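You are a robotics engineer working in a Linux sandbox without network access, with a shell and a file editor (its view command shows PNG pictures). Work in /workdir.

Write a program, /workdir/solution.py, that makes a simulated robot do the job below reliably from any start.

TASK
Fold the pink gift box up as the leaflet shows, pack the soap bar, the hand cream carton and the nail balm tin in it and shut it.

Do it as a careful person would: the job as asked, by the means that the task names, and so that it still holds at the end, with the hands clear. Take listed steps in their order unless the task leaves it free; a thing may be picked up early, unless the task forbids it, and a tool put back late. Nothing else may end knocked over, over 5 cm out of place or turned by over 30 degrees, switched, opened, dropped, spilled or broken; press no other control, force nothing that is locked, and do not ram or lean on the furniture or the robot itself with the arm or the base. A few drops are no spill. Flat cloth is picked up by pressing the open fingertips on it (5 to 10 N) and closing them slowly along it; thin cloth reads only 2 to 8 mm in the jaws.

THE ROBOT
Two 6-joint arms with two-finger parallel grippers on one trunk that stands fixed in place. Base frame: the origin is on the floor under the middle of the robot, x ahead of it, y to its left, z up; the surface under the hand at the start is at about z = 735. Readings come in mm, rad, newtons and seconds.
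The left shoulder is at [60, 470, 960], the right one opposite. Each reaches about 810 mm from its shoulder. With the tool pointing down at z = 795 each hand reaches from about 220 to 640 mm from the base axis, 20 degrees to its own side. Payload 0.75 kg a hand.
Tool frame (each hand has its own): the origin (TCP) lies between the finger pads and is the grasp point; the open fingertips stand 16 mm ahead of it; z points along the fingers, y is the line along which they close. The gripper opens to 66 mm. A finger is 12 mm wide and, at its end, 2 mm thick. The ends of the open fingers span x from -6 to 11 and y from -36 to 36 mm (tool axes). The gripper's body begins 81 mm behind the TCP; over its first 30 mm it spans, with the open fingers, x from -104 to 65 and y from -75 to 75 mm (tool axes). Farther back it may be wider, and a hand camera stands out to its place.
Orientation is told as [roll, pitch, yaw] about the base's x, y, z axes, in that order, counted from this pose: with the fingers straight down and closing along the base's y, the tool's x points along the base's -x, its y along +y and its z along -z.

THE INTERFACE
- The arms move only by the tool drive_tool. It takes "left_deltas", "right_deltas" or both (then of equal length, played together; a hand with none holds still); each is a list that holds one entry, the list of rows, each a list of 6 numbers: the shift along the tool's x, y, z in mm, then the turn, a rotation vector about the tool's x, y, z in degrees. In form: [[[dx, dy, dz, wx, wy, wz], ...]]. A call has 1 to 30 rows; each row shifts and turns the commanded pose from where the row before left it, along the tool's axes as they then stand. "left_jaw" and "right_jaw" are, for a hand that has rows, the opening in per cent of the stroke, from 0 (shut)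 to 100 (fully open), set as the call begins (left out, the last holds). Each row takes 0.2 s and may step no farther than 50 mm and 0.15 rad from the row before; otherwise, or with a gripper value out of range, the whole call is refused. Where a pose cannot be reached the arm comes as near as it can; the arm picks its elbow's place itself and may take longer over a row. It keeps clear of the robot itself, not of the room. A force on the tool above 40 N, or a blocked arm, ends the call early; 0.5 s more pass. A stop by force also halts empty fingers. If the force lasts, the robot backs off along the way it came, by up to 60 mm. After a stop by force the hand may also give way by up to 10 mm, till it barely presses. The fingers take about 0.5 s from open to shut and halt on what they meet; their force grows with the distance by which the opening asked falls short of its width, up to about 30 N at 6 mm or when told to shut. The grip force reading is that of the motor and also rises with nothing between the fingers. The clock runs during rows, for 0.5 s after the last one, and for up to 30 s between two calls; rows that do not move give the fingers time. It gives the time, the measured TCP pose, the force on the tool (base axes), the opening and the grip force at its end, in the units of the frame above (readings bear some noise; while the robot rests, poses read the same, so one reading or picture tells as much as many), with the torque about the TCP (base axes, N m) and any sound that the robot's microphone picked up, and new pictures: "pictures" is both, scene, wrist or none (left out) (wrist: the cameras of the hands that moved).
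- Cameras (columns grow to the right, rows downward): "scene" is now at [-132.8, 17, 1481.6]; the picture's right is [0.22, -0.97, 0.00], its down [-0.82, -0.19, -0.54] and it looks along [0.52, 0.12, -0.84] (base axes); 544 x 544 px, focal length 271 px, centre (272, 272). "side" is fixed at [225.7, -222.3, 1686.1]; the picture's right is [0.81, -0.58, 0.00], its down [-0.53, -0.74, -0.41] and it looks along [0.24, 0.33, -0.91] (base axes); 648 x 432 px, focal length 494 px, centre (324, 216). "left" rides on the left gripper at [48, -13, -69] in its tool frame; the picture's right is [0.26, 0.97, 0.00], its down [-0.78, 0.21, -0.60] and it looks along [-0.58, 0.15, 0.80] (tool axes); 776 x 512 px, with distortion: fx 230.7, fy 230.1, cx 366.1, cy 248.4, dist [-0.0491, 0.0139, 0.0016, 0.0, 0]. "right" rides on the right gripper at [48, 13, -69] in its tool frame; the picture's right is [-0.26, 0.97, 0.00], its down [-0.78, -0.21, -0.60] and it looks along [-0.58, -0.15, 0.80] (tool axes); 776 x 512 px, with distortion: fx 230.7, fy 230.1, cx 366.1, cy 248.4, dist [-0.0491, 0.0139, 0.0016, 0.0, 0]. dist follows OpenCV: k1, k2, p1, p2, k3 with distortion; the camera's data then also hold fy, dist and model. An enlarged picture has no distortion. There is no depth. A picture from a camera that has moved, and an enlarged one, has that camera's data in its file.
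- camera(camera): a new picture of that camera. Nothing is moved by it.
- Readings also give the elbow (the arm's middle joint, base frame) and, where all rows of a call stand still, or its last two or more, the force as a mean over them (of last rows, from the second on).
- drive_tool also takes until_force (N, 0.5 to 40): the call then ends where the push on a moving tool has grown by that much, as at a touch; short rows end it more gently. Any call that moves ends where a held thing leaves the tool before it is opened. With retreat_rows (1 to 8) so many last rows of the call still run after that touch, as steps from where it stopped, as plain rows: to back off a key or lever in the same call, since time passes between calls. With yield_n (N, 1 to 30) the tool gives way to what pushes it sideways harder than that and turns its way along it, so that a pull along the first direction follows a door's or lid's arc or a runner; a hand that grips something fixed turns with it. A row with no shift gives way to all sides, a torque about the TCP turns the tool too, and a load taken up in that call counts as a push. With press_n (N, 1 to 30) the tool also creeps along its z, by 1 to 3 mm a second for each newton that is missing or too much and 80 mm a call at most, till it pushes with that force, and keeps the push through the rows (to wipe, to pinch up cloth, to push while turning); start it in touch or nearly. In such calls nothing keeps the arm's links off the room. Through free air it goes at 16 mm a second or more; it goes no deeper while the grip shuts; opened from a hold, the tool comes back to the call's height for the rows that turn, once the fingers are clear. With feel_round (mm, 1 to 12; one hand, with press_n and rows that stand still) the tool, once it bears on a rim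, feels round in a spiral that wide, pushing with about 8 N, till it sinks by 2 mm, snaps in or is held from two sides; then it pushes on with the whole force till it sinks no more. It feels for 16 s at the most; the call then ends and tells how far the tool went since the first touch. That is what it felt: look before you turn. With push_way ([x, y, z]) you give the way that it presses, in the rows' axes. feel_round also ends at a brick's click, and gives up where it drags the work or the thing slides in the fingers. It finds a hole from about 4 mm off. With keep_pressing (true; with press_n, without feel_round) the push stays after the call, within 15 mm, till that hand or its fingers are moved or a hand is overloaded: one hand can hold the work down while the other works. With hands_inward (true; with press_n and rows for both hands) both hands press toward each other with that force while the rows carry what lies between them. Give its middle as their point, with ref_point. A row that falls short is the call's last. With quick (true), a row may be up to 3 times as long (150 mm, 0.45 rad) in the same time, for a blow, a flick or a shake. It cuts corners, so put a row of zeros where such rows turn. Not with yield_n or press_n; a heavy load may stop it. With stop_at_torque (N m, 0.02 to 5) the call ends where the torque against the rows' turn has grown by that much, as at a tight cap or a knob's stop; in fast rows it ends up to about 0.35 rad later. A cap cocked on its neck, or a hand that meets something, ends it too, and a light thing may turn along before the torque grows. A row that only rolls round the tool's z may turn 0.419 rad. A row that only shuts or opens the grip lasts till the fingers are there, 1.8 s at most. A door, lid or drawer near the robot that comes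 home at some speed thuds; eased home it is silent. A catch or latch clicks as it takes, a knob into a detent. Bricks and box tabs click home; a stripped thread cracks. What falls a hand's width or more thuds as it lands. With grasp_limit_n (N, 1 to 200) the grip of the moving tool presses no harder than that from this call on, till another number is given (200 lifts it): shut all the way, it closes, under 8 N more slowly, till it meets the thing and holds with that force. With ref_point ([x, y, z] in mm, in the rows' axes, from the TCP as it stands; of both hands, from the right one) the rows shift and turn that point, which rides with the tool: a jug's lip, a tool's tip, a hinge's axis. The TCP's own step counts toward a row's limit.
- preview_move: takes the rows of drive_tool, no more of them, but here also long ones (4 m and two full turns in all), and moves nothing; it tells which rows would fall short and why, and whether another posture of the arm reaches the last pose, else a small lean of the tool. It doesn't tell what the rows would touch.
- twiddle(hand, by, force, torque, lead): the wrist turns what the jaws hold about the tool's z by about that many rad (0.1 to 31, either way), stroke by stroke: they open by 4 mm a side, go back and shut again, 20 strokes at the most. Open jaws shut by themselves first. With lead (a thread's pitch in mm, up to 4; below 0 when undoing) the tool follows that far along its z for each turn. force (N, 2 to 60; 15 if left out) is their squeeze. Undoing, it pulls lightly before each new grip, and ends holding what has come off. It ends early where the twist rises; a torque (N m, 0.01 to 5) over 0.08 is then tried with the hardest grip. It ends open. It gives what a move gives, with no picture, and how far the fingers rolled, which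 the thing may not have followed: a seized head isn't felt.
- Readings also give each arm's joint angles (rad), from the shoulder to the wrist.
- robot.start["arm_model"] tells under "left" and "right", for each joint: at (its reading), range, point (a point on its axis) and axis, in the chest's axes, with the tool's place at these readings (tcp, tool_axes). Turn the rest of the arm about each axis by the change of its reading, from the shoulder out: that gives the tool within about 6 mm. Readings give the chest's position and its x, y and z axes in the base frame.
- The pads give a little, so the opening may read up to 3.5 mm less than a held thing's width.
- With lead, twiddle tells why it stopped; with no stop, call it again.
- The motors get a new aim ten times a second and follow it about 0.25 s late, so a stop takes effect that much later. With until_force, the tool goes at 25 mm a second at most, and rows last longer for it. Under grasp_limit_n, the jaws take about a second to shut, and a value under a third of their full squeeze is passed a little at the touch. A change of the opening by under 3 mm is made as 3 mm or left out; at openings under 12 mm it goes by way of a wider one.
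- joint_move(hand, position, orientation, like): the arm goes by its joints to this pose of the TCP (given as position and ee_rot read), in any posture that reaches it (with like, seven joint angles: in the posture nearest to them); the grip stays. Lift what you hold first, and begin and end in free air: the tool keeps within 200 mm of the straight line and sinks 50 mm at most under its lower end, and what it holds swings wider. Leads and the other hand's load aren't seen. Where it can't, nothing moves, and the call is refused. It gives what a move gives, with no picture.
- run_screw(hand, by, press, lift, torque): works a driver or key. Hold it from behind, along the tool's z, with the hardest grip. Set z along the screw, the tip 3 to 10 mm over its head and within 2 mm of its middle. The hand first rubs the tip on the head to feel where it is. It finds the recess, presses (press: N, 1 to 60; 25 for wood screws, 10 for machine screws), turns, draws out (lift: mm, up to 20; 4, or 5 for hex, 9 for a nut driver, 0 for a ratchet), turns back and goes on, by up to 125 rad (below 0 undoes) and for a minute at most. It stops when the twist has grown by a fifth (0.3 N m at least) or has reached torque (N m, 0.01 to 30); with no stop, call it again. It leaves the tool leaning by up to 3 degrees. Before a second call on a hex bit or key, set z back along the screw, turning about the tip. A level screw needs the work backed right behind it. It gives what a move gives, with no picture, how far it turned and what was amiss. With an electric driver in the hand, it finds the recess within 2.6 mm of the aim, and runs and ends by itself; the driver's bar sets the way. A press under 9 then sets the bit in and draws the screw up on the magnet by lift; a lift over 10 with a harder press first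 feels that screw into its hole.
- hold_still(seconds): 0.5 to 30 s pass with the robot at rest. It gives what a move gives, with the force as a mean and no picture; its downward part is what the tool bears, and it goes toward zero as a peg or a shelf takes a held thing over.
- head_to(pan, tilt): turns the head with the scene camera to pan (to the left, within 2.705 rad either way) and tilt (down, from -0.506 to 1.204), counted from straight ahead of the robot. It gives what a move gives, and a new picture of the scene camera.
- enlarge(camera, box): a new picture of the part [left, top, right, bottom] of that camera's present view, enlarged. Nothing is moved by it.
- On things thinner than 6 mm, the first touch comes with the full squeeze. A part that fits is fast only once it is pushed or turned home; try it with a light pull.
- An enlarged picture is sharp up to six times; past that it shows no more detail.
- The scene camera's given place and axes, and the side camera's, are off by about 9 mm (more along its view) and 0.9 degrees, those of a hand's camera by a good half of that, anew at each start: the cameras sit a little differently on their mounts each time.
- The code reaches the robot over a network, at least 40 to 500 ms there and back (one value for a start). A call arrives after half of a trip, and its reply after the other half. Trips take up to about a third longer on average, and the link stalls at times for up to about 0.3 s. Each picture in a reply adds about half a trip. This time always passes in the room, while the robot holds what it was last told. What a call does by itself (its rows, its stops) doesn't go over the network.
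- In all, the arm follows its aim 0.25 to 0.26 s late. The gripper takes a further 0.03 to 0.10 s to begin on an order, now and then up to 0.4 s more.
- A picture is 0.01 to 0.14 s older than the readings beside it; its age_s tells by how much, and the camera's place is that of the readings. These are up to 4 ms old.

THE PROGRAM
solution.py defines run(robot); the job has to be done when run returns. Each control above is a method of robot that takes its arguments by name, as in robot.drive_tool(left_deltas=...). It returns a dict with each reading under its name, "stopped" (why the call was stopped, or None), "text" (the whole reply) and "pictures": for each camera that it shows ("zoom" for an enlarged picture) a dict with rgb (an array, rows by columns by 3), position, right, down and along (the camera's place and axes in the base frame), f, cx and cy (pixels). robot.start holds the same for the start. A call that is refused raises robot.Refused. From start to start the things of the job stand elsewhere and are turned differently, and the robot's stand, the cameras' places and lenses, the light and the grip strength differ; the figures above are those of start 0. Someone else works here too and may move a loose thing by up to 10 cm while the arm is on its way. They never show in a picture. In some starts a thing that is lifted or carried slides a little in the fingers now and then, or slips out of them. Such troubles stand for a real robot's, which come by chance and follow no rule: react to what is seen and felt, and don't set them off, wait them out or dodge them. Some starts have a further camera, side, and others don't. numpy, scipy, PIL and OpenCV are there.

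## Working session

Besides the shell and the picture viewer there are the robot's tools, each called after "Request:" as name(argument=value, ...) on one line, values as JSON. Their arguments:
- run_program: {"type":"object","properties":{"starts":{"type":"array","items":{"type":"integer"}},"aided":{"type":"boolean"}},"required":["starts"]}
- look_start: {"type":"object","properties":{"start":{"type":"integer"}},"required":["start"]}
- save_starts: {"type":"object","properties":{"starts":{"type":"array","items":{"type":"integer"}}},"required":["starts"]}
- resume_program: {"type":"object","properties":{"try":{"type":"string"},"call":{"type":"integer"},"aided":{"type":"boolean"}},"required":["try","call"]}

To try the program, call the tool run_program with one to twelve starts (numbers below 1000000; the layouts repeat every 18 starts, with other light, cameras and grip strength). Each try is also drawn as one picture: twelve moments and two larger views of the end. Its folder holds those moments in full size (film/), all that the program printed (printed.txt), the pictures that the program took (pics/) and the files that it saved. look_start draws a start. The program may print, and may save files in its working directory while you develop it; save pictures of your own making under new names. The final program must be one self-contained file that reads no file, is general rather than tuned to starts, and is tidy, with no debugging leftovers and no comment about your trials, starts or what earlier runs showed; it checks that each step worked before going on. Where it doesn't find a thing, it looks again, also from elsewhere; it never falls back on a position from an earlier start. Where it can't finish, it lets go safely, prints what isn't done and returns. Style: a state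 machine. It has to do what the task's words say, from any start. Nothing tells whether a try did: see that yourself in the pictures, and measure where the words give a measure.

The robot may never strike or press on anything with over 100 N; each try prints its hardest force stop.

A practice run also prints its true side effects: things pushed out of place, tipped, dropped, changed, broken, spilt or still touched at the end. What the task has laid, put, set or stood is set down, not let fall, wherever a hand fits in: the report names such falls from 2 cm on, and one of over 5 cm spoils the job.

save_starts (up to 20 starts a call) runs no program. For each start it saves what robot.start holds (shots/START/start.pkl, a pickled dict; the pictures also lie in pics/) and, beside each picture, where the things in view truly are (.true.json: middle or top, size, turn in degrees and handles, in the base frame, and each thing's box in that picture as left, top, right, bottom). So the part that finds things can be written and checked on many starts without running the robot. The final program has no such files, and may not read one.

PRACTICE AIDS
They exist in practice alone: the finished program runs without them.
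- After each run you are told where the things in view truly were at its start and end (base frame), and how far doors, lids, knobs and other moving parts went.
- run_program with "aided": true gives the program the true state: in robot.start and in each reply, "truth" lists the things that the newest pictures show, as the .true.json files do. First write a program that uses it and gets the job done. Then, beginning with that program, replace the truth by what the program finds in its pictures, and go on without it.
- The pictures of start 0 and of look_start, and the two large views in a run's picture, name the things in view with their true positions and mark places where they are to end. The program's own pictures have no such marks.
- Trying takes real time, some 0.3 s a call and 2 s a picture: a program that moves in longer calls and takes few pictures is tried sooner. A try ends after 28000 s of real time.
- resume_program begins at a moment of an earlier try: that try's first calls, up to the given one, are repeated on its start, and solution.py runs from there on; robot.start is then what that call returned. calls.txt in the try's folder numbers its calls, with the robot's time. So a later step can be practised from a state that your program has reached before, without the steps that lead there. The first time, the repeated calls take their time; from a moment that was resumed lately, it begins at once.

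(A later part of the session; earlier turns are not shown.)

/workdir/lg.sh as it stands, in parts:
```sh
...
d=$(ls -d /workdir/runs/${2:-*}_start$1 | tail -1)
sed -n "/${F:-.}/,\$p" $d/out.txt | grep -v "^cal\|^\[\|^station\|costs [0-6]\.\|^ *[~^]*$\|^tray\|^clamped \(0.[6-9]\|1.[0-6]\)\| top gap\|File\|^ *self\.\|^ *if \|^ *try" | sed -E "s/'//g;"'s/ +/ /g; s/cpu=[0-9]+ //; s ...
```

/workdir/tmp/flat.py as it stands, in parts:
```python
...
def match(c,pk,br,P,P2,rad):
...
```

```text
truly, at the start (base frame, mm): pink gift box middle [323.0, 90.0, 736.0], turned -52.0 degrees; soap bar middle [606.0, -127.0, 749.0], turned 80.0 degrees; pink gift box inside top [323.0, 91.0, 737.0], turned -52.0 degrees; hand cream carton middle [586.0, -31.0, 749.0], turned 162.0 degrees; nail balm tin middle [519.0, -103.0, 748.0], turned 74.0 degrees; pink gift box right front ear middle [322.0, -51.0, 736.0], turned to -0.0 degrees (shut 90.0, open 0.0); pink gift box right side middle [391.0, 1.0, 736.0], turned to -0.0 degrees (shut 90.0, open 0.0); pink gift box back wall middle [390.0, 142.0, 736.0], turned to -0.0 degrees (shut 90.0, open 0.0); pink gift box left side middle [254.0, 179.0, 736.0], turned to -0.0 degrees (shut 90.0, open 0.0); gift goods tray middle [572.0, -81.0, 739.0], turned 74.0 degrees; pink gift box left back ear middle [322.0, 230.0, 736.0], turned to 0.0 degrees (shut 90.0, open 0.0); pink gift box right back ear middle [458.0, 53.0, 736.0], turned to 0.0 degrees (shut 90.0, open 0.0); pink gift box front wall middle [255.0, 38.0, 736.0], turned to -0.0 degrees (shut 90.0, open 0.0); pink gift box left front ear middle [186.0, 126.0, 736.0], turned to -0.0 degrees (shut 90.0, open 0.0); pink gift box lid middle [455.0, 192.0, 736.0], turned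 to -0.0 degrees (shut 90.0, open 0.0); pink gift box wall top middle [232.0, 20.0, 736.0], turned to -0.0 degrees (shut 90.0, open 0.0)
truly, at the end (base frame, mm): pink gift box middle [320.0, 74.0, 736.0], turned -59.0 degrees; soap bar middle [301.0, 108.0, 747.0], turned 121.0 degrees; pink gift box inside top [321.0, 75.0, 737.0], turned -59.0 degrees; hand cream carton middle [326.0, 66.0, 747.0], turned -149.0 degrees; nail balm tin middle [346.0, 28.0, 746.0], turned -176.0 degrees; pink gift box left back ear middle [340.0, 153.0, 761.0], turned to 89.5 degrees (shut 90.0, open 0.0); pink gift box left lid wing middle [280.0, 145.0, 768.0], turned to 94.0 degrees (shut 90.0, open 0.0); pink gift box left side middle [276.0, 148.0, 762.0], turned to 90.8 degrees (shut 90.0, open 0.0); pink gift box back wall middle [372.0, 105.0, 762.0], turned to 87.7 degrees (shut 90.0, open 0.0); pink gift box lid middle [325.0, 77.0, 788.0], turned to 92.6 degrees (shut 90.0, open 0.0); pink gift box left front ear middle [242.0, 93.0, 761.0], turned to 89.6 degrees (shut 90.0, open 0.0); gift box leaflet middle [712.0, 292.0, 868.0], turned -67.0 degrees; pink gift box wall top middle [270.0, 45.0, 788.0], turned to 88.5 degrees (shut 90.0, open 0.0); pink gift box right back ear middle [399.0, 54.0, 761.0], turned to 89.5 degrees (shut 90.0, open 0.0); pink gift box lid flap middle [276.0, 48.0, 765.0], turned to 87.2 degrees (shut 90.0, open 0.0); pink gift box inner wall middle [273.0, 46.0, 763.0], turned to 90.7 degrees (shut 90.0, open 0.0)
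truly, parts that move: pink gift box right front ear turns from 90 (shut) to 0 (open) degrees: -0 at the start, -13.6 to 147.4 on the way, 89.6 at the end; pink gift box right side turns from 90 (shut) to 0 (open) degrees: -0 at the start, -0 to 147.4 on the way, 90.8 at the end; pink gift box back wall turns from 90 (shut) to 0 (open) degrees: -0 at the start, -2.1 to 90.5 on the way, 87.7 at the end; pink gift box left side turns from 90 (shut) to 0 (open) degrees: -0 at the start, -0 to 146.6 on the way, 90.8 at the end; pink gift box left back ear turns from 90 (shut) to 0 (open) degrees: 0 at the start, -19.2 to 147.8 on the way, 89.5 at the end; pink gift box right back ear turns from 90 (shut) to 0 (open) degrees: 0 at the start, -13.9 to 148.5 on the way, 89.5 at the end; pink gift box front wall turns from 90 (shut) to 0 (open) degrees: -0 at the start, -1.2 to 89.6 on the way, 89.5 at the end; pink gift box left front ear turns from 90 (shut) to 0 (open) degrees: -0 at the start, -19.1 to 147.7 on the way, 89.6 at the end
The box is folded, packed and shut.

start 109: the program ran to its end; ended at 2117 s after 974 calls; force stops 0; side effects: none; picture: runs/076_start109/film.png
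truly, at the start (base frame, mm): pink gift box middle [359.0, 99.0, 736.0], turned -65.0 degrees; soap bar middle [534.0, -245.0, 749.0], turned -14.0 degrees; pink gift box inside top [360.0, 100.0, 737.0], turned -65.0 degrees; hand cream carton middle [632.0, -233.0, 749.0], turned 68.0 degrees; nail balm tin middle [565.0, -161.0, 748.0], turned -20.0 degrees; pink gift box front wall middle [281.0, 63.0, 736.0], turned to -0.0 degrees (shut 90.0, open 0.0); pink gift box left side middle [312.0, 201.0, 736.0], turned to -0.0 degrees (shut 90.0, open 0.0); pink gift box wall top middle [256.0, 51.0, 736.0], turned to -0.0 degrees (shut 90.0, open 0.0); pink gift box back wall middle [437.0, 135.0, 736.0], turned to -0.0 degrees (shut 90.0, open 0.0); pink gift box left front ear middle [234.0, 164.0, 736.0], turned to -0.0 degrees (shut 90.0, open 0.0); pink gift box inner wall middle [230.0, 39.0, 736.0], turned to -0.0 degrees (shut 90.0, open 0.0); pink gift box right side middle [406.0, -3.0, 736.0], turned to -0.0 degrees (shut 90.0, open 0.0); pink gift box left back ear middle [389.0, 236.0, 736.0], turned to 0.0 degrees (shut 90.0, open 0.0); pink gift box right front ear middle [328.0, -39.0, 736.0], turned to -0.0 degrees (shut 90.0, open 0.0); pink gift box right back ear middle [483.0, 33.0, 736.0], turned to 0.0 degrees (shut 90.0, open 0.0); gift goods tray middle [583.0, -215.0, 739.0], turned -20.0 degrees
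truly, at the end (base frame, mm): pink gift box middle [358.0, 107.0, 736.0], turned -44.0 degrees; soap bar middle [331.0, 134.0, 747.0], turned -45.0 degrees; pink gift box inside top [359.0, 108.0, 737.0], turned -44.0 degrees; hand cream carton middle [368.0, 101.0, 747.0], turned 45.0 degrees; nail balm tin middle [397.0, 69.0, 746.0], turned -101.0 degrees; pink gift box left back ear middle [357.0, 189.0, 762.0], turned to 89.5 degrees (shut 90.0, open 0.0); pink gift box left lid wing middle [302.0, 166.0, 768.0], turned to 93.6 degrees (shut 90.0, open 0.0); pink gift box left side middle [297.0, 167.0, 762.0], turned to 90.2 degrees (shut 90.0, open 0.0); pink gift box back wall middle [401.0, 151.0, 762.0], turned to 87.7 degrees (shut 90.0, open 0.0); pink gift box lid middle [362.0, 111.0, 787.0], turned to 92.8 degrees (shut 90.0, open 0.0); pink gift box left front ear middle [278.0, 106.0, 762.0], turned to 89.6 degrees (shut 90.0, open 0.0); pink gift box right back ear middle [440.0, 107.0, 762.0], turned to 89.5 degrees (shut 90.0, open 0.0); pink gift box wall top middle [318.0, 66.0, 788.0], turned to 87.5 degrees (shut 90.0, open 0.0); pink gift box lid flap middle [323.0, 70.0, 765.0], turned to 87.0 degrees (shut 90.0, open 0.0); gift goods tray middle [583.0, -215.0, 739.0], turned -20.0 degrees; pink gift box inner wall middle [320.0, 68.0, 763.0], turned to 91.7 degrees (shut 90.0, open 0.0)
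truly, parts that move: pink gift box front wall turns from 90 (shut) to 0 (open) degrees: -0 at the start, -0 to 89.6 on the way, 89.5 at the end; pink gift box left side turns from 90 (shut) to 0 (open) degrees: -0 at the start, -0 to 147.2 on the way, 90.2 at the end; pink gift box wall top turns from 90 (shut) to 0 (open) degrees: -0 at the start, -0.2 to 99.1 on the way, 87.5 at the end; pink gift box back wall turns from 90 (shut) to 0 (open) degrees: -0 at the start, -2.6 to 90.5 on the way, 87.7 at the end; pink gift box left front ear turns from 90 (shut) to 0 (open) degrees: -0 at the start, -22.9 to 148.6 on the way, 89.6 at the end; pink gift box inner wall turns from 90 (shut) to 0 (open) degrees: -0 at the start, -0 to 98.7 on the way, 91.7 at the end; pink gift box right side turns from 90 (shut) to 0 (open) degrees: -0 at the start, -0 to 148.2 on the way, 89.6 at the end; pink gift box left back ear turns from 90 (shut) to 0 (open) degrees: 0 at the start, -22.8 to 147.9 on the way, 89.5 at the end
The box is folded, packed and shut.

start 110: the program ran to its end; ended at 4027 s after 1628 calls; force stops 0; side effects: none; picture: runs/076_start110/film.png
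truly, at the start (base frame, mm): pink gift box middle [312.0, 28.0, 736.0], turned -80.0 degrees; soap bar middle [482.0, -274.0, 749.0], turned 122.0 degrees; pink gift box inside top [313.0, 28.0, 737.0], turned -80.0 degrees; hand cream carton middle [402.0, -216.0, 749.0], turned -156.0 degrees; nail balm tin middle [401.0, -314.0, 748.0], turned 116.0 degrees; gift goods tray middle [425.0, -262.0, 739.0], turned 116.0 degrees; pink gift box front wall middle [227.0, 12.0, 736.0], turned to -0.0 degrees (shut 90.0, open 0.0); pink gift box wall top middle [199.0, 7.0, 736.0], turned to -0.0 degrees (shut 90.0, open 0.0); pink gift box right side middle [332.0, -82.0, 736.0], turned to -0.0 degrees (shut 90.0, open 0.0); pink gift box right front ear middle [247.0, -98.0, 736.0], turned to -0.0 degrees (shut 90.0, open 0.0); pink gift box back wall middle [396.0, 43.0, 736.0], turned to -0.0 degrees (shut 90.0, open 0.0); pink gift box inner wall middle [172.0, 2.0, 736.0], turned to -0.0 degrees (shut 90.0, open 0.0); pink gift box left side middle [291.0, 138.0, 736.0], turned to -0.0 degrees (shut 90.0, open 0.0); pink gift box left front ear middle [206.0, 122.0, 736.0], turned to -0.0 degrees (shut 90.0, open 0.0); pink gift box right back ear middle [415.0, -67.0, 736.0], turned to 0.0 degrees (shut 90.0, open 0.0); pink gift box left back ear middle [375.0, 153.0, 736.0], turned to 0.0 degrees (shut 90.0, open 0.0)
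truly, at the end (base frame, mm): pink gift box middle [365.0, 150.0, 736.0], turned -61.0 degrees; soap bar middle [349.0, 175.0, 747.0], turned 123.0 degrees; pink gift box inside top [366.0, 150.0, 737.0], turned -61.0 degrees; hand cream carton middle [378.0, 133.0, 747.0], turned -146.0 degrees; nail balm tin middle [407.0, 102.0, 746.0], turned 36.0 degrees; pink gift box left lid wing middle [330.0, 223.0, 808.0], turned to 93.0 degrees (shut 90.0, open 0.0); pink gift box left side middle [322.0, 224.0, 762.0], turned to 90.5 degrees (shut 90.0, open 0.0); pink gift box left back ear middle [386.0, 228.0, 761.0], turned to 89.4 degrees (shut 90.0, open 0.0); pink gift box lid flap middle [334.0, 132.0, 874.0], turned to -24.3 degrees (shut 90.0, open 0.0); gift goods tray middle [425.0, -262.0, 739.0], turned 116.0 degrees; pink gift box lid middle [382.0, 159.0, 821.0], turned to 59.7 degrees (shut 90.0, open 0.0); pink gift box left front ear middle [287.0, 170.0, 762.0], turned to 89.6 degrees (shut 90.0, open 0.0); pink gift box back wall middle [419.0, 180.0, 762.0], turned to 83.7 degrees (shut 90.0, open 0.0); pink gift box wall top middle [315.0, 121.0, 788.0], turned to 87.7 degrees (shut 90.0, open 0.0); pink gift box inner wall middle [317.0, 123.0, 763.0], turned to 91.5 degrees (shut 90.0, open 0.0); pink gift box front wall middle [313.0, 120.0, 762.0], turned to 89.5 degrees (shut 90.0, open 0.0)
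truly, parts that move: pink gift box front wall turns from 90 (shut) to 0 (open) degrees: -0 at the start, -0 to 90.5 on the way, 89.5 at the end; pink gift box wall top turns from 90 (shut) to 0 (open) degrees: -0 at the start, -0 to 102.7 on the way, 87.7 at the end; pink gift box right side turns from 90 (shut) to 0 (open) degrees: -0 at the start, -0 to 148.2 on the way, 90.6 at the end; pink gift box right front ear turns from 90 (shut) to 0 (open) degrees: -0 at the start, -25.9 to 148.2 on the way, 89.6 at the end; pink gift box back wall turns from 90 (shut) to 0 (open) degrees: -0 at the start, -5 to 90.5 on the way, 83.7 at the end; pink gift box inner wall turns from 90 (shut) to 0 (open) degrees: -0 at the start, -0 to 105.7 on the way, 91.5 at the end; pink gift box left side turns from 90 (shut) to 0 (open) degrees: -0 at the start, -0 to 148.4 on the way, 90.5 at the end; pink gift box left front ear turns from 90 (shut) to 0 (open) degrees: -0 at the start, -26.3 to 148.3 on the way, 89.6 at the end
Not done: shutting the lid (a step kept failing).

start 111: the program ran to its end; ended at 1612 s after 827 calls; force stops 0; side effects: none; picture: runs/076_start111/film.png
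truly, at the start (base frame, mm): pink gift box middle [337.0, 20.0, 736.0], turned -51.0 degrees; soap bar middle [641.0, -215.0, 749.0], turned 122.0 degrees; pink gift box inside top [338.0, 20.0, 737.0], turned -51.0 degrees; hand cream carton middle [562.0, -156.0, 749.0], turned -156.0 degrees; nail balm tin middle [561.0, -255.0, 748.0], turned 116.0 degrees; pink gift box back wall middle [404.0, 73.0, 736.0], turned to -0.0 degrees (shut 90.0, open 0.0); pink gift box left side middle [267.0, 107.0, 736.0], turned to -0.0 degrees (shut 90.0, open 0.0); pink gift box left back ear middle [334.0, 160.0, 736.0], turned to 0.0 degrees (shut 90.0, open 0.0); pink gift box front wall middle [270.0, -34.0, 736.0], turned to -0.0 degrees (shut 90.0, open 0.0); pink gift box right side middle [407.0, -68.0, 736.0], turned to -0.0 degrees (shut 90.0, open 0.0); pink gift box lid middle [468.0, 125.0, 736.0], turned to -0.0 degrees (shut 90.0, open 0.0); pink gift box right back ear middle [473.0, -14.0, 736.0], turned to 0.0 degrees (shut 90.0, open 0.0); pink gift box wall top middle [248.0, -52.0, 736.0], turned to -0.0 degrees (shut 90.0, open 0.0); pink gift box left front ear middle [200.0, 53.0, 736.0], turned to -0.0 degrees (shut 90.0, open 0.0); pink gift box left lid wing middle [407.0, 206.0, 736.0], turned to 0.0 degrees (shut 90.0, open 0.0); pink gift box inner wall middle [226.0, -69.0, 736.0], turned to -0.0 degrees (shut 90.0, open 0.0)
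truly, at the end (base frame, mm): pink gift box middle [332.0, 15.0, 736.0], turned 6.0 degrees; soap bar middle [641.0, -215.0, 749.0], turned 122.0 degrees; pink gift box inside top [332.0, 17.0, 737.0], turned 6.0 degrees; hand cream carton middle [546.0, -213.0, 749.0], turned -156.0 degrees; nail balm tin middle [561.0, -255.0, 748.0], turned 116.0 degrees; pink gift box lid flap middle [313.0, 203.0, 852.0], turned to 67.6 degrees (shut 90.0, open 0.0); pink gift box right lid wing middle [399.0, 162.0, 816.0], turned to 94.0 degrees (shut 90.0, open 0.0); pink gift box lid middle [317.0, 162.0, 798.0], turned to -0.3 degrees (shut 90.0, open 0.0); pink gift box left lid wing middle [238.0, 146.0, 816.0], turned to 95.7 degrees (shut 90.0, open 0.0); gift box leaflet middle [677.0, 320.0, 868.0], turned -53.0 degrees; pink gift box back wall middle [324.0, 96.0, 751.0], turned to 35.5 degrees (shut 90.0, open 0.0); gift goods tray middle [585.0, -202.0, 739.0], turned 116.0 degrees; pink gift box right back ear middle [384.0, 80.0, 762.0], turned to 87.1 degrees (shut 90.0, open 0.0); pink gift box wall top middle [338.0, -42.0, 788.0], turned to 88.1 degrees (shut 90.0, open 0.0); pink gift box left back ear middle [269.0, 68.0, 762.0], turned to 87.3 degrees (shut 90.0, open 0.0); pink gift box front wall middle [339.0, -44.0, 762.0], turned to 89.5 degrees (shut 90.0, open 0.0)
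truly, parts that move: pink gift box back wall turns from 90 (shut) to 0 (open) degrees: -0 at the start, -5.3 to 84.2 on the way, 35.5 at the end; pink gift box left side turns from 90 (shut) to 0 (open) degrees: -0 at the start, -0 to 147.6 on the way, 90.4 at the end; pink gift box left back ear turns from 90 (shut) to 0 (open) degrees: 0 at the start, -22.1 to 147.7 on the way, 87.3 at the end; pink gift box front wall turns from 90 (shut) to 0 (open) degrees: -0 at the start, -0 to 89.7 on the way, 89.5 at the end; pink gift box right side turns from 90 (shut) to 0 (open) degrees: -0 at the start, -0 to 146.8 on the way, 90.3 at the end; pink gift box lid turns from 90 (shut) to 0 (open) degrees: -0 at the start, -0.3 to 5.1 on the way, -0.3 at the end; pink gift box right back ear turns from 90 (shut) to 0 (open) degrees: 0 at the start, -13.3 to 148.3 on the way, 87.1 at the end; pink gift box wall top turns from 90 (shut) to 0 (open) degrees: -0 at the start, -0 to 99.6 on the way, 88.1 at the end
Not done: packing the gifts, shutting the lid (no hand reaches the hand cream carton).
```

```bash
cd /workdir && cp solution.py tmp/solution_076.py && cp -r src tmp/src_076 && ls runs/076_start103 && ls runs/076_start103/pics | wc -l && ls runs/076_start103/pics | tail -70 | grep png | tr '\n' ' '; echo; sed -n '900,905p' runs/076_start103/calls.txt | cut -c1-300; ls runs/076_start110/pics | grep png| tail -120 | tr '\n' ' '
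```

```text
calls.txt
film
film.png
pics
printed.txt
solution.py
392
683_zoom.png 710_zoom.png 711_zoom.png 713_zoom.png 765_zoom.png 766_zoom.png 768_zoom.png 787_zoom.png 788_zoom.png 790_zoom.png 821_zoom.png 822_zoom.png 824_zoom.png 878_zoom.png 879_zoom.png 881_zoom.png 928_zoom.png 929_zoom.png 931_zoom.png 942_zoom.png 943_zoom.png 945_zoom.png 954_zoom.png 955_zoom.png 958_zoom.png 968_zoom.png 969_zoom.png 978_zoom.png 979_zoom.png 980_zoom.png 982_zoom.png 992_zoom.png 993_zoom.png 994_zoom.png 996_zoom.png 
900 1858.1 s drive_tool
901 1865.3 s drive_tool
902 1868.1 s drive_tool
903 1868.2 s enlarge
904 1868.5 s enlarge
905 1871.0 s drive_tool
1498_zoom.png 149_zoom.png 1516_zoom.png 1519_zoom.png 1537_zoom.png 1539_zoom.png 1557_zoom.png 1559_zoom.png 1580_zoom.png 1582_zoom.png 1601_zoom.png 1603_zoom.png 1621_zoom.png 1623_zoom.png 1643_zoom.png 1645_zoom.png 1667_zoom.png 1669_zoom.png 1687_zoom.png 1689_zoom.png 1707_zoom.png 182_zoom.png 183_zoom.png 185_zoom.png 198_zoom.png 199_zoom.png 202_zoom.png 242_zoom.png 243_zoom.png 246_zoom.png 283_zoom.png 284_zoom.png 286_zoom.png 314_zoom.png 315_zoom.png 318_zoom.png 324_zoom.png 339_zoom.png 340_zoom.png 343_zoom.png 348_zoom.png 362_zoom.png 363_zoom.png 365_zoom.png 371_zoom.png 387_zoom.png 388_zoom.png 391_zoom.png 397_zoom.png 412_zoom.png 413_zoom.png 416_zoom.png 426_zoom.png 427_zoom.png 429_zoom.png 439_zoom.png 440_zoom.png 442_zoom.png 447_zoom.png 466_zoom.png 467_zoom.png 469_zoom.png 475_zoom.png 496_zoom.png 497_zoom.png 499_zoom.png 504_zoom.png 537_zoom.png 538_zoom.png 541_zoom.png 556_zoom.png 557_zoom.png 560_zoom.png 597_zoom.png 598_zoom.png 600_zoom.png 642_zoom.png 643_zoom.png 647_zoom.png 654_zoom.png 655_zoom.png 658_zoom.png 688_zoom.png 689_zoom.png 691_zoom.png 720_zoom.png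 721_zoom.png 725_zoom.png 732_zoom.png 733_zoom.png 735_zoom.png 784_zoom.png 785_zoom.png 787_zoom.png 816_zoom.png 817_zoom.png 819_zoom.png 872_zoom.png 873_zoom.png 875_zoom.png 904_zoom.png 905_zoom.png 907_zoom.png 930_zoom.png 931_zoom.png 933_zoom.png 941_zoom.png 942_zoom.png 944_zoom.png 957_zoom.png 958_zoom.png 960_zoom.png 967_zoom.png 968_zoom.png 977_zoom.png 978_zoom.png 979_zoom.png 981_zoom.png 990_zoom.png 991_zoom.png 
```

View /workdir/runs/076_start103/film.png

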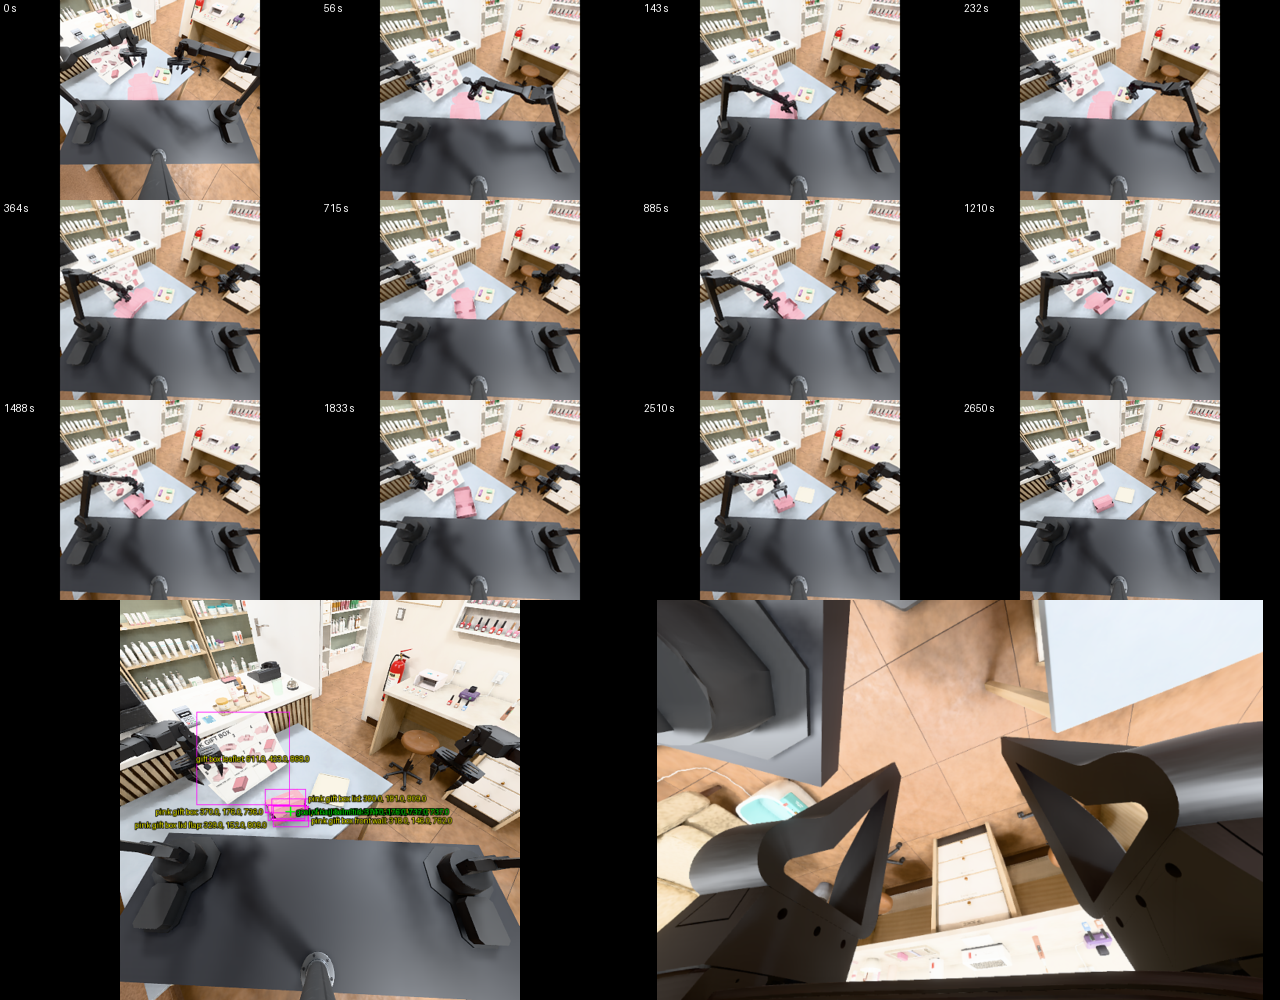

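```bash
cd /workdir && cat > tmp/sheet2.py <<'E'
import sys,glob,cv2,numpy as np,re
run,lo,hi,out=sys.argv[1],int(sys.argv[2]),int(sys.argv[3]),sys.argv[4]
fs=sorted((int(re.match(r'\d+',f.split('/')[-1])[0]),f) for f in glob.glob(f'runs/{run}/pics/*.png'))
fs=[(n,f) for n,f in fs if lo<=n<=hi]
ims=[]
S=int(sys.argv[5]) if len(sys.argv)>5 else 320
for n,f in fs:
    im=cv2.resize(cv2.imread(f),(S,S),interpolation=cv2.INTER_AREA); cv2.putText(im,str(n),(4,16),0,0.55,(0,0,255),2); ims.append(im)
c=1280//S
while len(ims)%c: ims.append(np.zeros_like(ims[0]))
cv2.imwrite(out,np.vstack([np.hstack(ims[i:i+c]) for i in range(0,len(ims),c)]))
print([n for n,f in fs])
E
ls runs/076_start103/pics | grep png | sort -n | tail -45 | tr '\n' ' '; echo;  ls runs/076_start110/pics | grep png | sort -n | tail -85 | tr '\n' ' '; awk '$4!="drive_tool"' runs/076_start103/calls.txt | tail -42 | cut -d' ' -f1,2,4 | tr '\n' ';'; echo; awk '$4!="drive_tool"' runs/076_start110/calls.txt | tail -82 | head -30| cut -d' ' -f1,2,4 | tr '\n' ';'; ls -la --time-style=full-iso runs/076_start1*/printed.txt | cut -c30-
```

```text
982_zoom.png 992_zoom.png 993_zoom.png 994_zoom.png 996_zoom.png 1006_zoom.png 1007_zoom.png 1016_zoom.png 1017_zoom.png 1018_zoom.png 1019_zoom.png 1021_zoom.png 1028_zoom.png 1029_zoom.png 1038_zoom.png 1039_zoom.png 1040_zoom.png 1041_zoom.png 1042_zoom.png 1044_zoom.png 1053_zoom.png 1054_zoom.png 1055_zoom.png 1056_zoom.png 1057_zoom.png 1060_zoom.png 1066_zoom.png 1092_zoom.png 1094_zoom.png 1118_zoom.png 1120_zoom.png 1140_zoom.png 1142_zoom.png 1163_zoom.png 1165_zoom.png 1184_zoom.png 1186_zoom.png 1210_zoom.png 1212_zoom.png 1236_zoom.png 1238_zoom.png 1262_zoom.png 1264_zoom.png 1286_zoom.png 1288_zoom.png 
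967_zoom.png 968_zoom.png 977_zoom.png 978_zoom.png 979_zoom.png 981_zoom.png 990_zoom.png 991_zoom.png 1001_zoom.png 1002_zoom.png 1003_zoom.png 1004_zoom.png 1006_zoom.png 1013_zoom.png 1014_zoom.png 1023_zoom.png 1024_zoom.png 1025_zoom.png 1026_zoom.png 1027_zoom.png 1029_zoom.png 1040_zoom.png 1041_zoom.png 1042_zoom.png 1043_zoom.png 1044_zoom.png 1048_zoom.png 1056_zoom.png 1081_zoom.png 1085_zoom.png 1106_zoom.png 1108_zoom.png 1130_zoom.png 1132_zoom.png 1154_zoom.png 1156_zoom.png 1179_zoom.png 1181_zoom.png 1199_zoom.png 1201_zoom.png 1220_zoom.png 1223_zoom.png 1241_zoom.png 1243_zoom.png 1265_zoom.png 1267_zoom.png 1290_zoom.png 1292_zoom.png 1314_zoom.png 1316_zoom.png 1340_zoom.png 1342_zoom.png 1366_zoom.png 1368_zoom.png 1390_zoom.png 1392_zoom.png 1412_zoom.png 1414_zoom.png 1433_zoom.png 1435_zoom.png 1455_zoom.png 1457_zoom.png 1476_zoom.png 1478_zoom.png 1496_zoom.png 1498_zoom.png 1516_zoom.png 1519_zoom.png 1537_zoom.png 1539_zoom.png 1557_zoom.png 1559_zoom.png 1580_zoom.png 1582_zoom.png 1601_zoom.png 1603_zoom.png 1621_zoom.png 1623_zoom.png 1643_zoom.png 1645_zoom.png 1667_zoom.png 1669_zoom.png 1687_zoom.png 1689_zoom.png 1707_zoom.png 941 1938.2 enlarge;950 1956.8 enlarge;951 1958.4 enlarge;952 1958.8 enlarge;953 1959.2 enlarge;955 1965.6 enlarge;962 1980.2 enlarge;963 1980.5 enlarge;972 1998.7 enlarge;973 2000.2 enlarge;974 2000.6 enlarge;975 2000.8 enlarge;976 2001.0 enlarge;978 2010.1 enlarge;987 2025.8 enlarge;988 2028.0 enlarge;989 2028.4 enlarge;990 2028.7 enlarge;991 2028.8 enlarge;993 2034.7 enlarge;999 2044.9 enlarge;1021 2112.5 hold_still;1025 2120.5 enlarge;1027 2133.4 enlarge;1050 2182.2 enlarge;1052 2194.1 enlarge;1072 2237.0 enlarge;1074 2248.9 enlarge;1094 2291.9 enlarge;1096 2303.8 enlarge;1115 2346.3 enlarge;1117 2358.5 enlarge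;1140 2405.2 enlarge;1142 2417.5 enlarge;1162 2456.8 hold_still;1166 2465.1 enlarge;1168 2477.1 enlarge;1187 2524.5 hold_still;1191 2532.8 enlarge;1193 2544.8 enlarge;1215 2590.5 enlarge;1217 2603.1 enlarge;
1038 2214.3 enlarge;1040 2226.1 enlarge;1057 2274.1 hold_still;1061 2282.9 enlarge;1063 2295.3 enlarge;1081 2344.7 hold_still;1085 2353.5 enlarge;1087 2366.6 enlarge;1105 2414.7 hold_still;1109 2423.7 enlarge;1111 2436.3 enlarge;1125 2479.1 hold_still;1129 2488.1 enlarge;1131 2501.4 enlarge;1145 2543.7 hold_still;1149 2553.0 enlarge;1152 2571.4 enlarge;1166 2615.1 hold_still;1170 2624.3 enlarge;1172 2638.7 enlarge;1189 2684.7 hold_still;1193 2693.9 enlarge;1195 2707.4 enlarge;1214 2756.3 hold_still;1218 2765.5 enlarge;1220 2778.8 enlarge;1237 2825.1 hold_still;1241 2834.3 enlarge;1243 2847.2 enlarge;1263 2897.8 hold_still;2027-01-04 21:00:27.086152192 +0000 runs/076_start100/printed.txt
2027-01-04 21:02:21.582157666 +0000 runs/076_start101/printed.txt
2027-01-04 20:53:24.942132011 +0000 runs/076_start102/printed.txt
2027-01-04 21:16:12.078197369 +0000 runs/076_start103/printed.txt
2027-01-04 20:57:26.334143551 +0000 runs/076_start104/printed.txt
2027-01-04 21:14:13.174191685 +0000 runs/076_start105/printed.txt
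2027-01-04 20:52:15.706128701 +0000 runs/076_start106/printed.txt
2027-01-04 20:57:22.386143363 +0000 runs/076_start107/printed.txt
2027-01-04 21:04:35.982164091 +0000 runs/076_start108/printed.txt
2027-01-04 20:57:57.742145053 +0000 runs/076_start109/printed.txt
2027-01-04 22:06:57.674526882 +0000 runs/076_start110/printed.txt
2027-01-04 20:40:54.854096152 +0000 runs/076_start111/printed.txt
```

```bash
cd /workdir && python3 tmp/sheet2.py 076_start103 1060 1165 tmp/a.png && python3 tmp/sheet2.py 076_start110 1048 1156 tmp/b.png && python3 -c "
import cv2,numpy as np
a=cv2.imread('tmp/a.png')[:640];b=cv2.imread('tmp/b.png')[:640];cv2.imwrite('tmp/c.png',np.vstack([a,b]))"; sed -n 993,1027p runs/076_start103/calls.txt | cut -d' ' -f1,2,4 | tr '\n' ';'; echo;  sed -n 980,1040p runs/076_start110/calls.txt | cut -d' ' -f1,2,4 | tr '\n' ';'
```

```text
[1060, 1066, 1092, 1094, 1118, 1120, 1140, 1142, 1163, 1165]
[1048, 1056, 1081, 1085, 1106, 1108, 1130, 1132, 1154, 1156]
993 2034.7 enlarge;994 2036.5 drive_tool;995 2037.6 drive_tool;996 2038.6 drive_tool;997 2040.0 drive_tool;998 2044.8 drive_tool;999 2044.9 enlarge;1000 2047.2 drive_tool;1001 2052.4 drive_tool;1002 2054.6 drive_tool;1003 2057.4 drive_tool;1004 2058.4 drive_tool;1005 2059.6 drive_tool;1006 2066.6 drive_tool;1007 2073.2 drive_tool;1008 2077.2 drive_tool;1009 2079.2 drive_tool;1010 2082.6 drive_tool;1011 2083.7 drive_tool;1012 2085.3 drive_tool;1013 2086.5 drive_tool;1014 2087.7 drive_tool;1015 2088.8 drive_tool;1016 2090.8 drive_tool;1017 2093.0 drive_tool;1018 2098.4 drive_tool;1019 2100.6 drive_tool;1020 2101.9 drive_tool;1021 2112.5 hold_still;1022 2114.7 drive_tool;1023 2115.9 drive_tool;1024 2120.5 drive_tool;1025 2120.5 enlarge;1026 2133.4 drive_tool;1027 2133.4 enlarge;
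980 2044.1 drive_tool;981 2044.3 enlarge;982 2046.2 drive_tool;983 2047.5 drive_tool;984 2048.8 drive_tool;985 2049.8 drive_tool;986 2051.3 drive_tool;987 2058.0 drive_tool;988 2061.3 drive_tool;989 2061.4 enlarge;990 2064.0 drive_tool;991 2069.3 drive_tool;992 2071.6 drive_tool;993 2074.4 drive_tool;994 2075.5 drive_tool;995 2076.7 drive_tool;996 2083.8 drive_tool;997 2090.6 drive_tool;998 2096.5 drive_tool;999 2098.4 drive_tool;1000 2101.2 drive_tool;1001 2102.9 drive_tool;1002 2104.2 drive_tool;1003 2105.4 drive_tool;1004 2106.7 drive_tool;1005 2108.8 drive_tool;1006 2111.0 drive_tool;1007 2117.5 drive_tool;1008 2119.8 drive_tool;1009 2121.2 drive_tool;1010 2131.9 hold_still;1011 2134.2 drive_tool;1012 2135.4 drive_tool;1013 2140.5 drive_tool;1014 2140.7 enlarge;1015 2153.8 drive_tool;1016 2154.9 drive_tool;1017 2155.0 enlarge;1018 2157.5 drive_tool;1019 2159.4 drive_tool;1020 2160.7 drive_tool;1021 2161.9 drive_tool;1022 2168.4 drive_tool;1023 2170.3 drive_tool;1024 2174.4 drive_tool;1025 2176.4 drive_tool;1026 2177.7 drive_tool;1027 2179.1 drive_tool;1028 2180.3 drive_tool;1029 2182.4 drive_tool;1030 2184.7 drive_tool;1031 2191.2 drive_tool;1032 2193.4 drive_tool;1033 2194.9 drive_tool;1034 2205.5 hold_still;1035 2207.8 drive_tool;1036 2209.1 drive_tool;1037 2214.2 drive_tool;1038 2214.3 enlarge;1039 2225.9 drive_tool;1040 2226.1 enlarge;
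```

View /workdir/tmp/c.png

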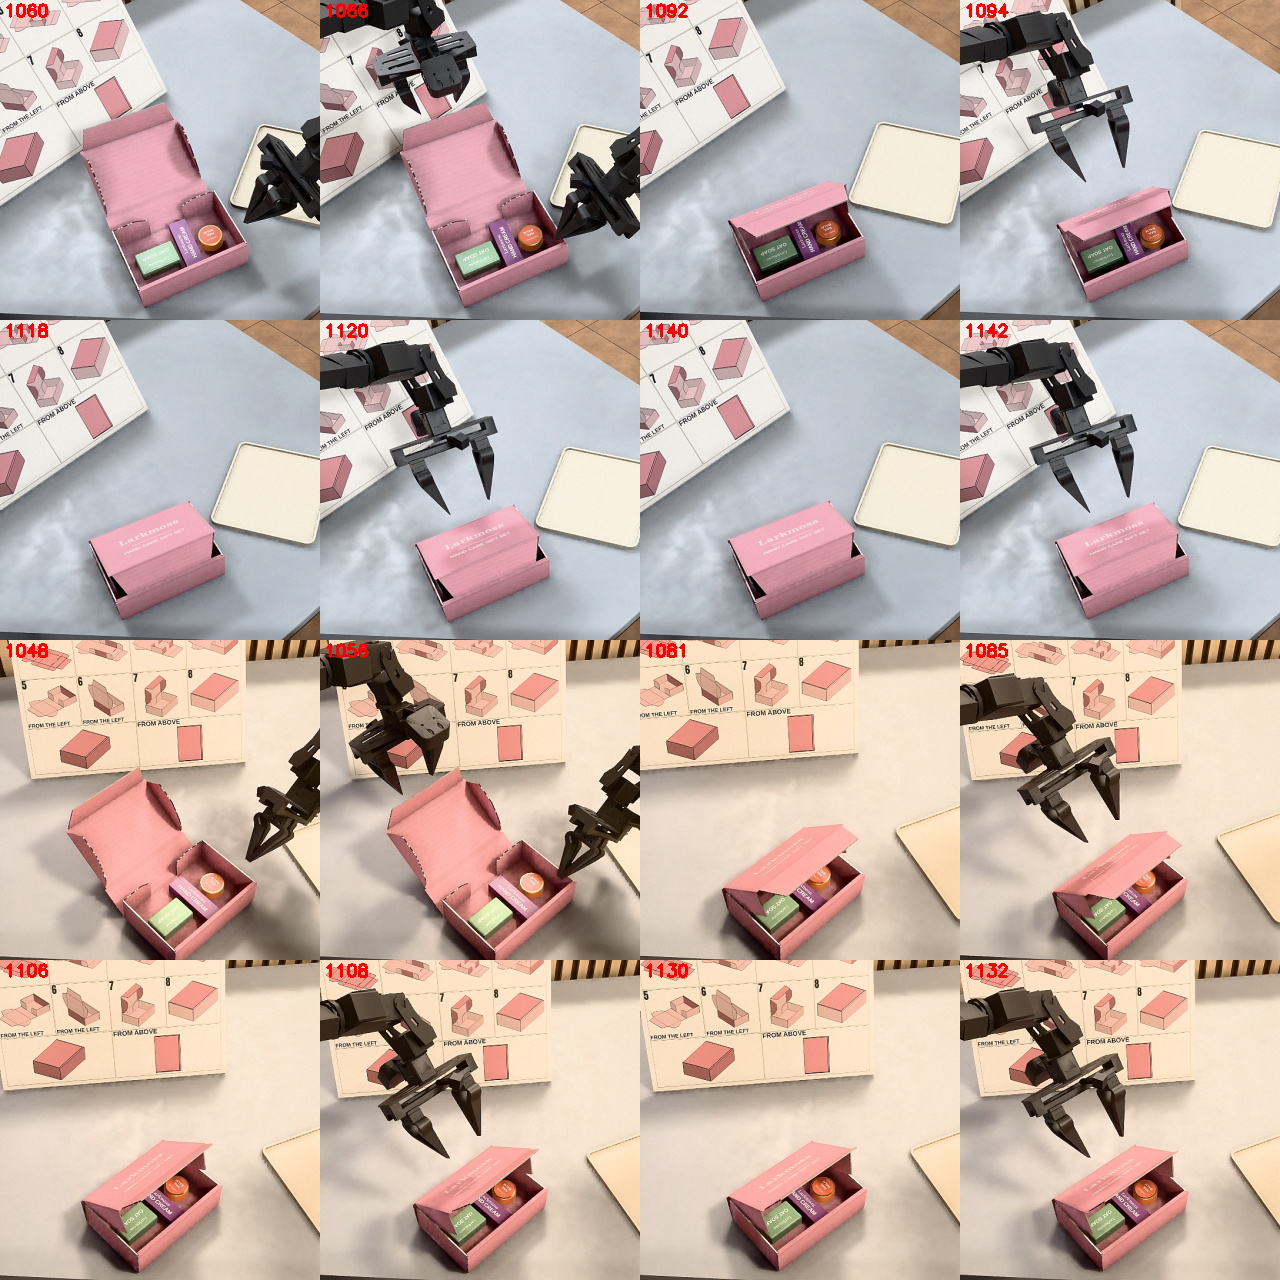

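```bash
cd /workdir && sed -n '/^class Shut/,$p' tmp/src_070/h_moves.py | sed -n '/def tuck/,$p' | head -22; for d in runs/071_start*; do echo "== ${d##*start}"; grep -E "shut the lid (left|right)|tuck the|^ +(ajar|ready|in|off) " $d/out.txt | sed -E 's/ +/ /g; s/cpu=[0-9]+//; s/t=[0-9]+//' | head -6 | cut -c1-150; done
```

```text
    def tuck(self, box, tucked):
        """The move that pushes the flap's edge in over the front wall. A flap that stands out is pressed down first."""
        ajar, first = box.bent({"back": 90, "lid": self.AJAR}), box.angles["flap"]
        presses = np.linspace(first - 25, 76, 7) if first < 55 else []
        track = [ajar.bent({"flap": flap}).frame("flap")(vec(0, 269.3, -CARD / 2))
                 for flap in np.linspace(84 if first < 55 else first, 105, 5)]
        track[-1][1] = -48
        track = [track[0] + (0, -14, 40), track[0] + (0, -14, 0)] + track
        ways = []
        for lean, flip in product((10, 18, 26, 34, 42), FLIPS):
            R, edge, overhang = fork(lean, flip, 1)
            depths = np.clip(np.array(track)[:, 2] - 65 - 9.7 * sind(lean), 0, 20)
            poses = [tool_pose(point - depth * vec(0, tand(overhang) * (point[1] < -49), 1), R, edge)
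                     for point, depth in zip(track, depths)]
            poses[:2] = [press_on(ajar.bent({"flap": flap}), "flap", (flip * self.GAP / 2, 260), R, 1, self.GAP)
                         for flap in presses] or poses[:2]
            ways += self.across(poses + [poses[-1].shifted(vec(0, -45, 20))], ((overhang + 3) / 15) ** 2)
        stage = Stage.of(tucked, ("flap", "front", "rim", "inner", "left front ear", "right front ear"))
        move = Move("tuck the flap in", ways, [stage] * len(ways[0].poses))
        move.in_sight = False
        return move

== 81
== 82
 859   shut the lid left 0.9 {} [ 0 220 68] [ 0. -0.3]
 859   tuck the flap in right 0.5 {} [ 0 -92 87] [0. 0.3]
 ajar bac=90 lid=57 fla=66 lw=97 rw=100 [-0.4 -1.4 0.5] [ 74.6 -33.5 50. ]
 ready bac=90 lid=58 fla=66 lw=97 rw=94 [-1.8 -4.7 -1.2] [ 0.9 -92.6 87.3]
 in bac=90 lid=58 fla=112 lw=97 rw=94 [-1.5 -4.6 -1.7] [ -1.3 -52.5 66. ]
 off bac=89 lid=79 fla=97 lw=97 rw=94 [-1.9 -3.7 -0.5] [ -0.2 -93.8 90.2]
== 83
 1201   shut the lid left 1.6 {} [ 0 214 66] [ 0. -0.3]
 1201   tuck the flap in right 2.8 {} [ 0 -90 85] [0. 0.4]
 ajar bac=90 lid=56 fla=67 lw=97 rw=98 [-0.5 -1.5 0.1] [ 75.6 -40.6 58.1]
 ready bac=90 lid=58 fla=67 lw=97 rw=98 [ 0.6 -3.8 0. ] [ 1.5 -90.6 86.1]
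 in bac=90 lid=58 fla=109 lw=97 rw=98 [ 1. -4.2 0.2] [ 0.4 -53.3 65.6]
 off bac=88 lid=78 fla=97 lw=97 rw=98 [ 1. -5. -0.1] [ 0.8 -95. 92.4]
== 84
 1050   shut the lid left 1.3 {} [ 0 212 69] [ 0. -0.3]
 1050   tuck the flap in right 1.2 {} [ 20 -90 85] [0. 0.3]
 ajar bac=90 lid=57 fla=68 lw=94 rw=97 [-0.1 -1.8 0.4] [ 76.7 -42.2 56.9]
 ready bac=90 lid=57 fla=68 lw=94 rw=97 [ 0.4 -2.7 0.5] [ 21.7 -90.3 81.2]
 in bac=90 lid=56 fla=107 lw=94 rw=97 [ 0.8 -3. 0.8] [ 20. -53.3 64.3]
 off bac=90 lid=75 fla=99 lw=94 rw=97 [ 0.8 -3.1 0.8] [ 21. -92.9 92.3]
== 85
== 86
 887   shut the lid right 1.2 {} [ 0 208 75] [ 0. -0.3]
 887   tuck the flap in left 1.5 {} [-20 -90 85] [0. 0.3]
 ajar bac=90 lid=63 fla=69 lw=102 rw=98 [ 1.6 -1. 0. ] [-76.7 -32.8 50.1]
 ready bac=90 lid=61 fla=69 lw=95 rw=98 [ 4.4 -8.4 2.8] [-21. -90.5 86.1]
 in bac=90 lid=62 fla=121 lw=95 rw=98 [ 3.8 -7.6 1. ] [-19.5 -51.9 67.1]
 off bac=90 lid=82 fla=96 lw=95 rw=98 [ 2.5 -6.6 0.1] [-21. -96.4 89.2]
== 87
 1085   shut the lid left 1.1 {} [ 0 211 71] [ 0. -0.3]
 1085   tuck the flap in right 1.2 {} [ 0 -88 83] [0. 0.6]
 ajar bac=90 lid=55 fla=69 lw=95 rw=96 [-0.6 -1.7 0.4] [ 76.8 -38. 57.5]
 ready bac=90 lid=60 fla=69 lw=95 rw=96 [ 0.3 -3.2 0.1] [ 2.6 -88. 80.7]
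 in bac=90 lid=62 fla=115 lw=94 rw=96 [-0. -3.3 -0.1] [ 1.4 -50.6 69.1]
 off bac=89 lid=76 fla=98 lw=95 rw=96 [-0.1 -3.7 -0.2] [ -1.6 -95.9 91.1]
== 88
== 89
 940   shut the lid left 0.8 {} [ 0 216 74] [ 0. -0.3]
 940   tuck the flap in right 0.6 {} [ 0 -89 83] [0. 0.3]
 ajar bac=90 lid=55 fla=70 lw=94 rw=96 [-0.3 -1.4 0.2] [ 74.6 -39.3 57.3]
 ready bac=90 lid=58 fla=70 lw=94 rw=96 [-0.2 -2. 0.2] [ 2.6 -89.3 84. ]
 in bac=90 lid=58 fla=108 lw=94 rw=96 [-0.1 -1.9 -0.1] [ -0.9 -53.3 64.9]
 off bac=87 lid=79 fla=96 lw=94 rw=96 [-0.3 -1.7 0. ] [ -1. -94.9 92.9]
== 91
 1141   shut the lid left 1.3 {} [ 0 211 70] [ 0. -0.3]
 1141   tuck the flap in right 1.7 {} [ 0 -89 84] [0. 0.6]
 ajar bac=90 lid=55 fla=68 lw=96 rw=96 [-1. -1.8 0.3] [ 75.4 -40.4 55.5]
 ready bac=90 lid=55 fla=68 lw=96 rw=96 [-0.7 -3.1 0.2] [ 1.2 -88.9 83.2]
 in bac=90 lid=52 fla=98 lw=96 rw=96 [-0.4 -2.9 -0.4] [ 1.1 -55.3 62.9]
 off bac=90 lid=70 fla=-2 lw=96 rw=96 [-0.5 -3.7 -0.7] [ -2.4 -91.1 98.9]
== 95
 828   shut the lid left 1.4 {} [ 0 211 70] [ 0. -0.3]
 828   tuck the flap in right 0.1 {} [ 0 -91 86] [0. 0.3]
 ajar bac=90 lid=58 fla=67 lw=93 rw=99 [-0.7 -1.7 0.5] [ 76.4 -43.1 55.9]
 ready bac=90 lid=61 fla=67 lw=93 rw=97 [-0.7 -2.1 0.7] [ 1.8 -89.2 87.8]
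 in bac=90 lid=62 fla=112 lw=93 rw=97 [-0.8 -2.1 0.6] [ 1.1 -52.1 67.1]
 off bac=89 lid=79 fla=97 lw=93 rw=97 [-0.4 -2.2 0.3] [ 1.7 -97.4 86.4]
== 97
 1066   shut the lid left 1.5 {} [ 0 210 73] [ 0. -0.3]
 1066   tuck the flap in right 0.9 {} [ 0 -90 85] [0. 0.6]
 ajar bac=90 lid=55 fla=65 lw=95 rw=96 [-0.3 -1.1 0.3] [ 75.4 -39.9 55.4]
 ready bac=90 lid=58 fla=65 lw=95 rw=94 [-0.1 -2.5 0.6] [ 1.7 -90.1 83.6]
 in bac=90 lid=58 fla=108 lw=94 rw=94 [-0.1 -2.7 0.5] [ -0.3 -54. 64.4]
 off bac=89 lid=75 fla=99 lw=95 rw=94 [-0.3 -2.9 0.4] [ 0. -91.9 98.7]
```

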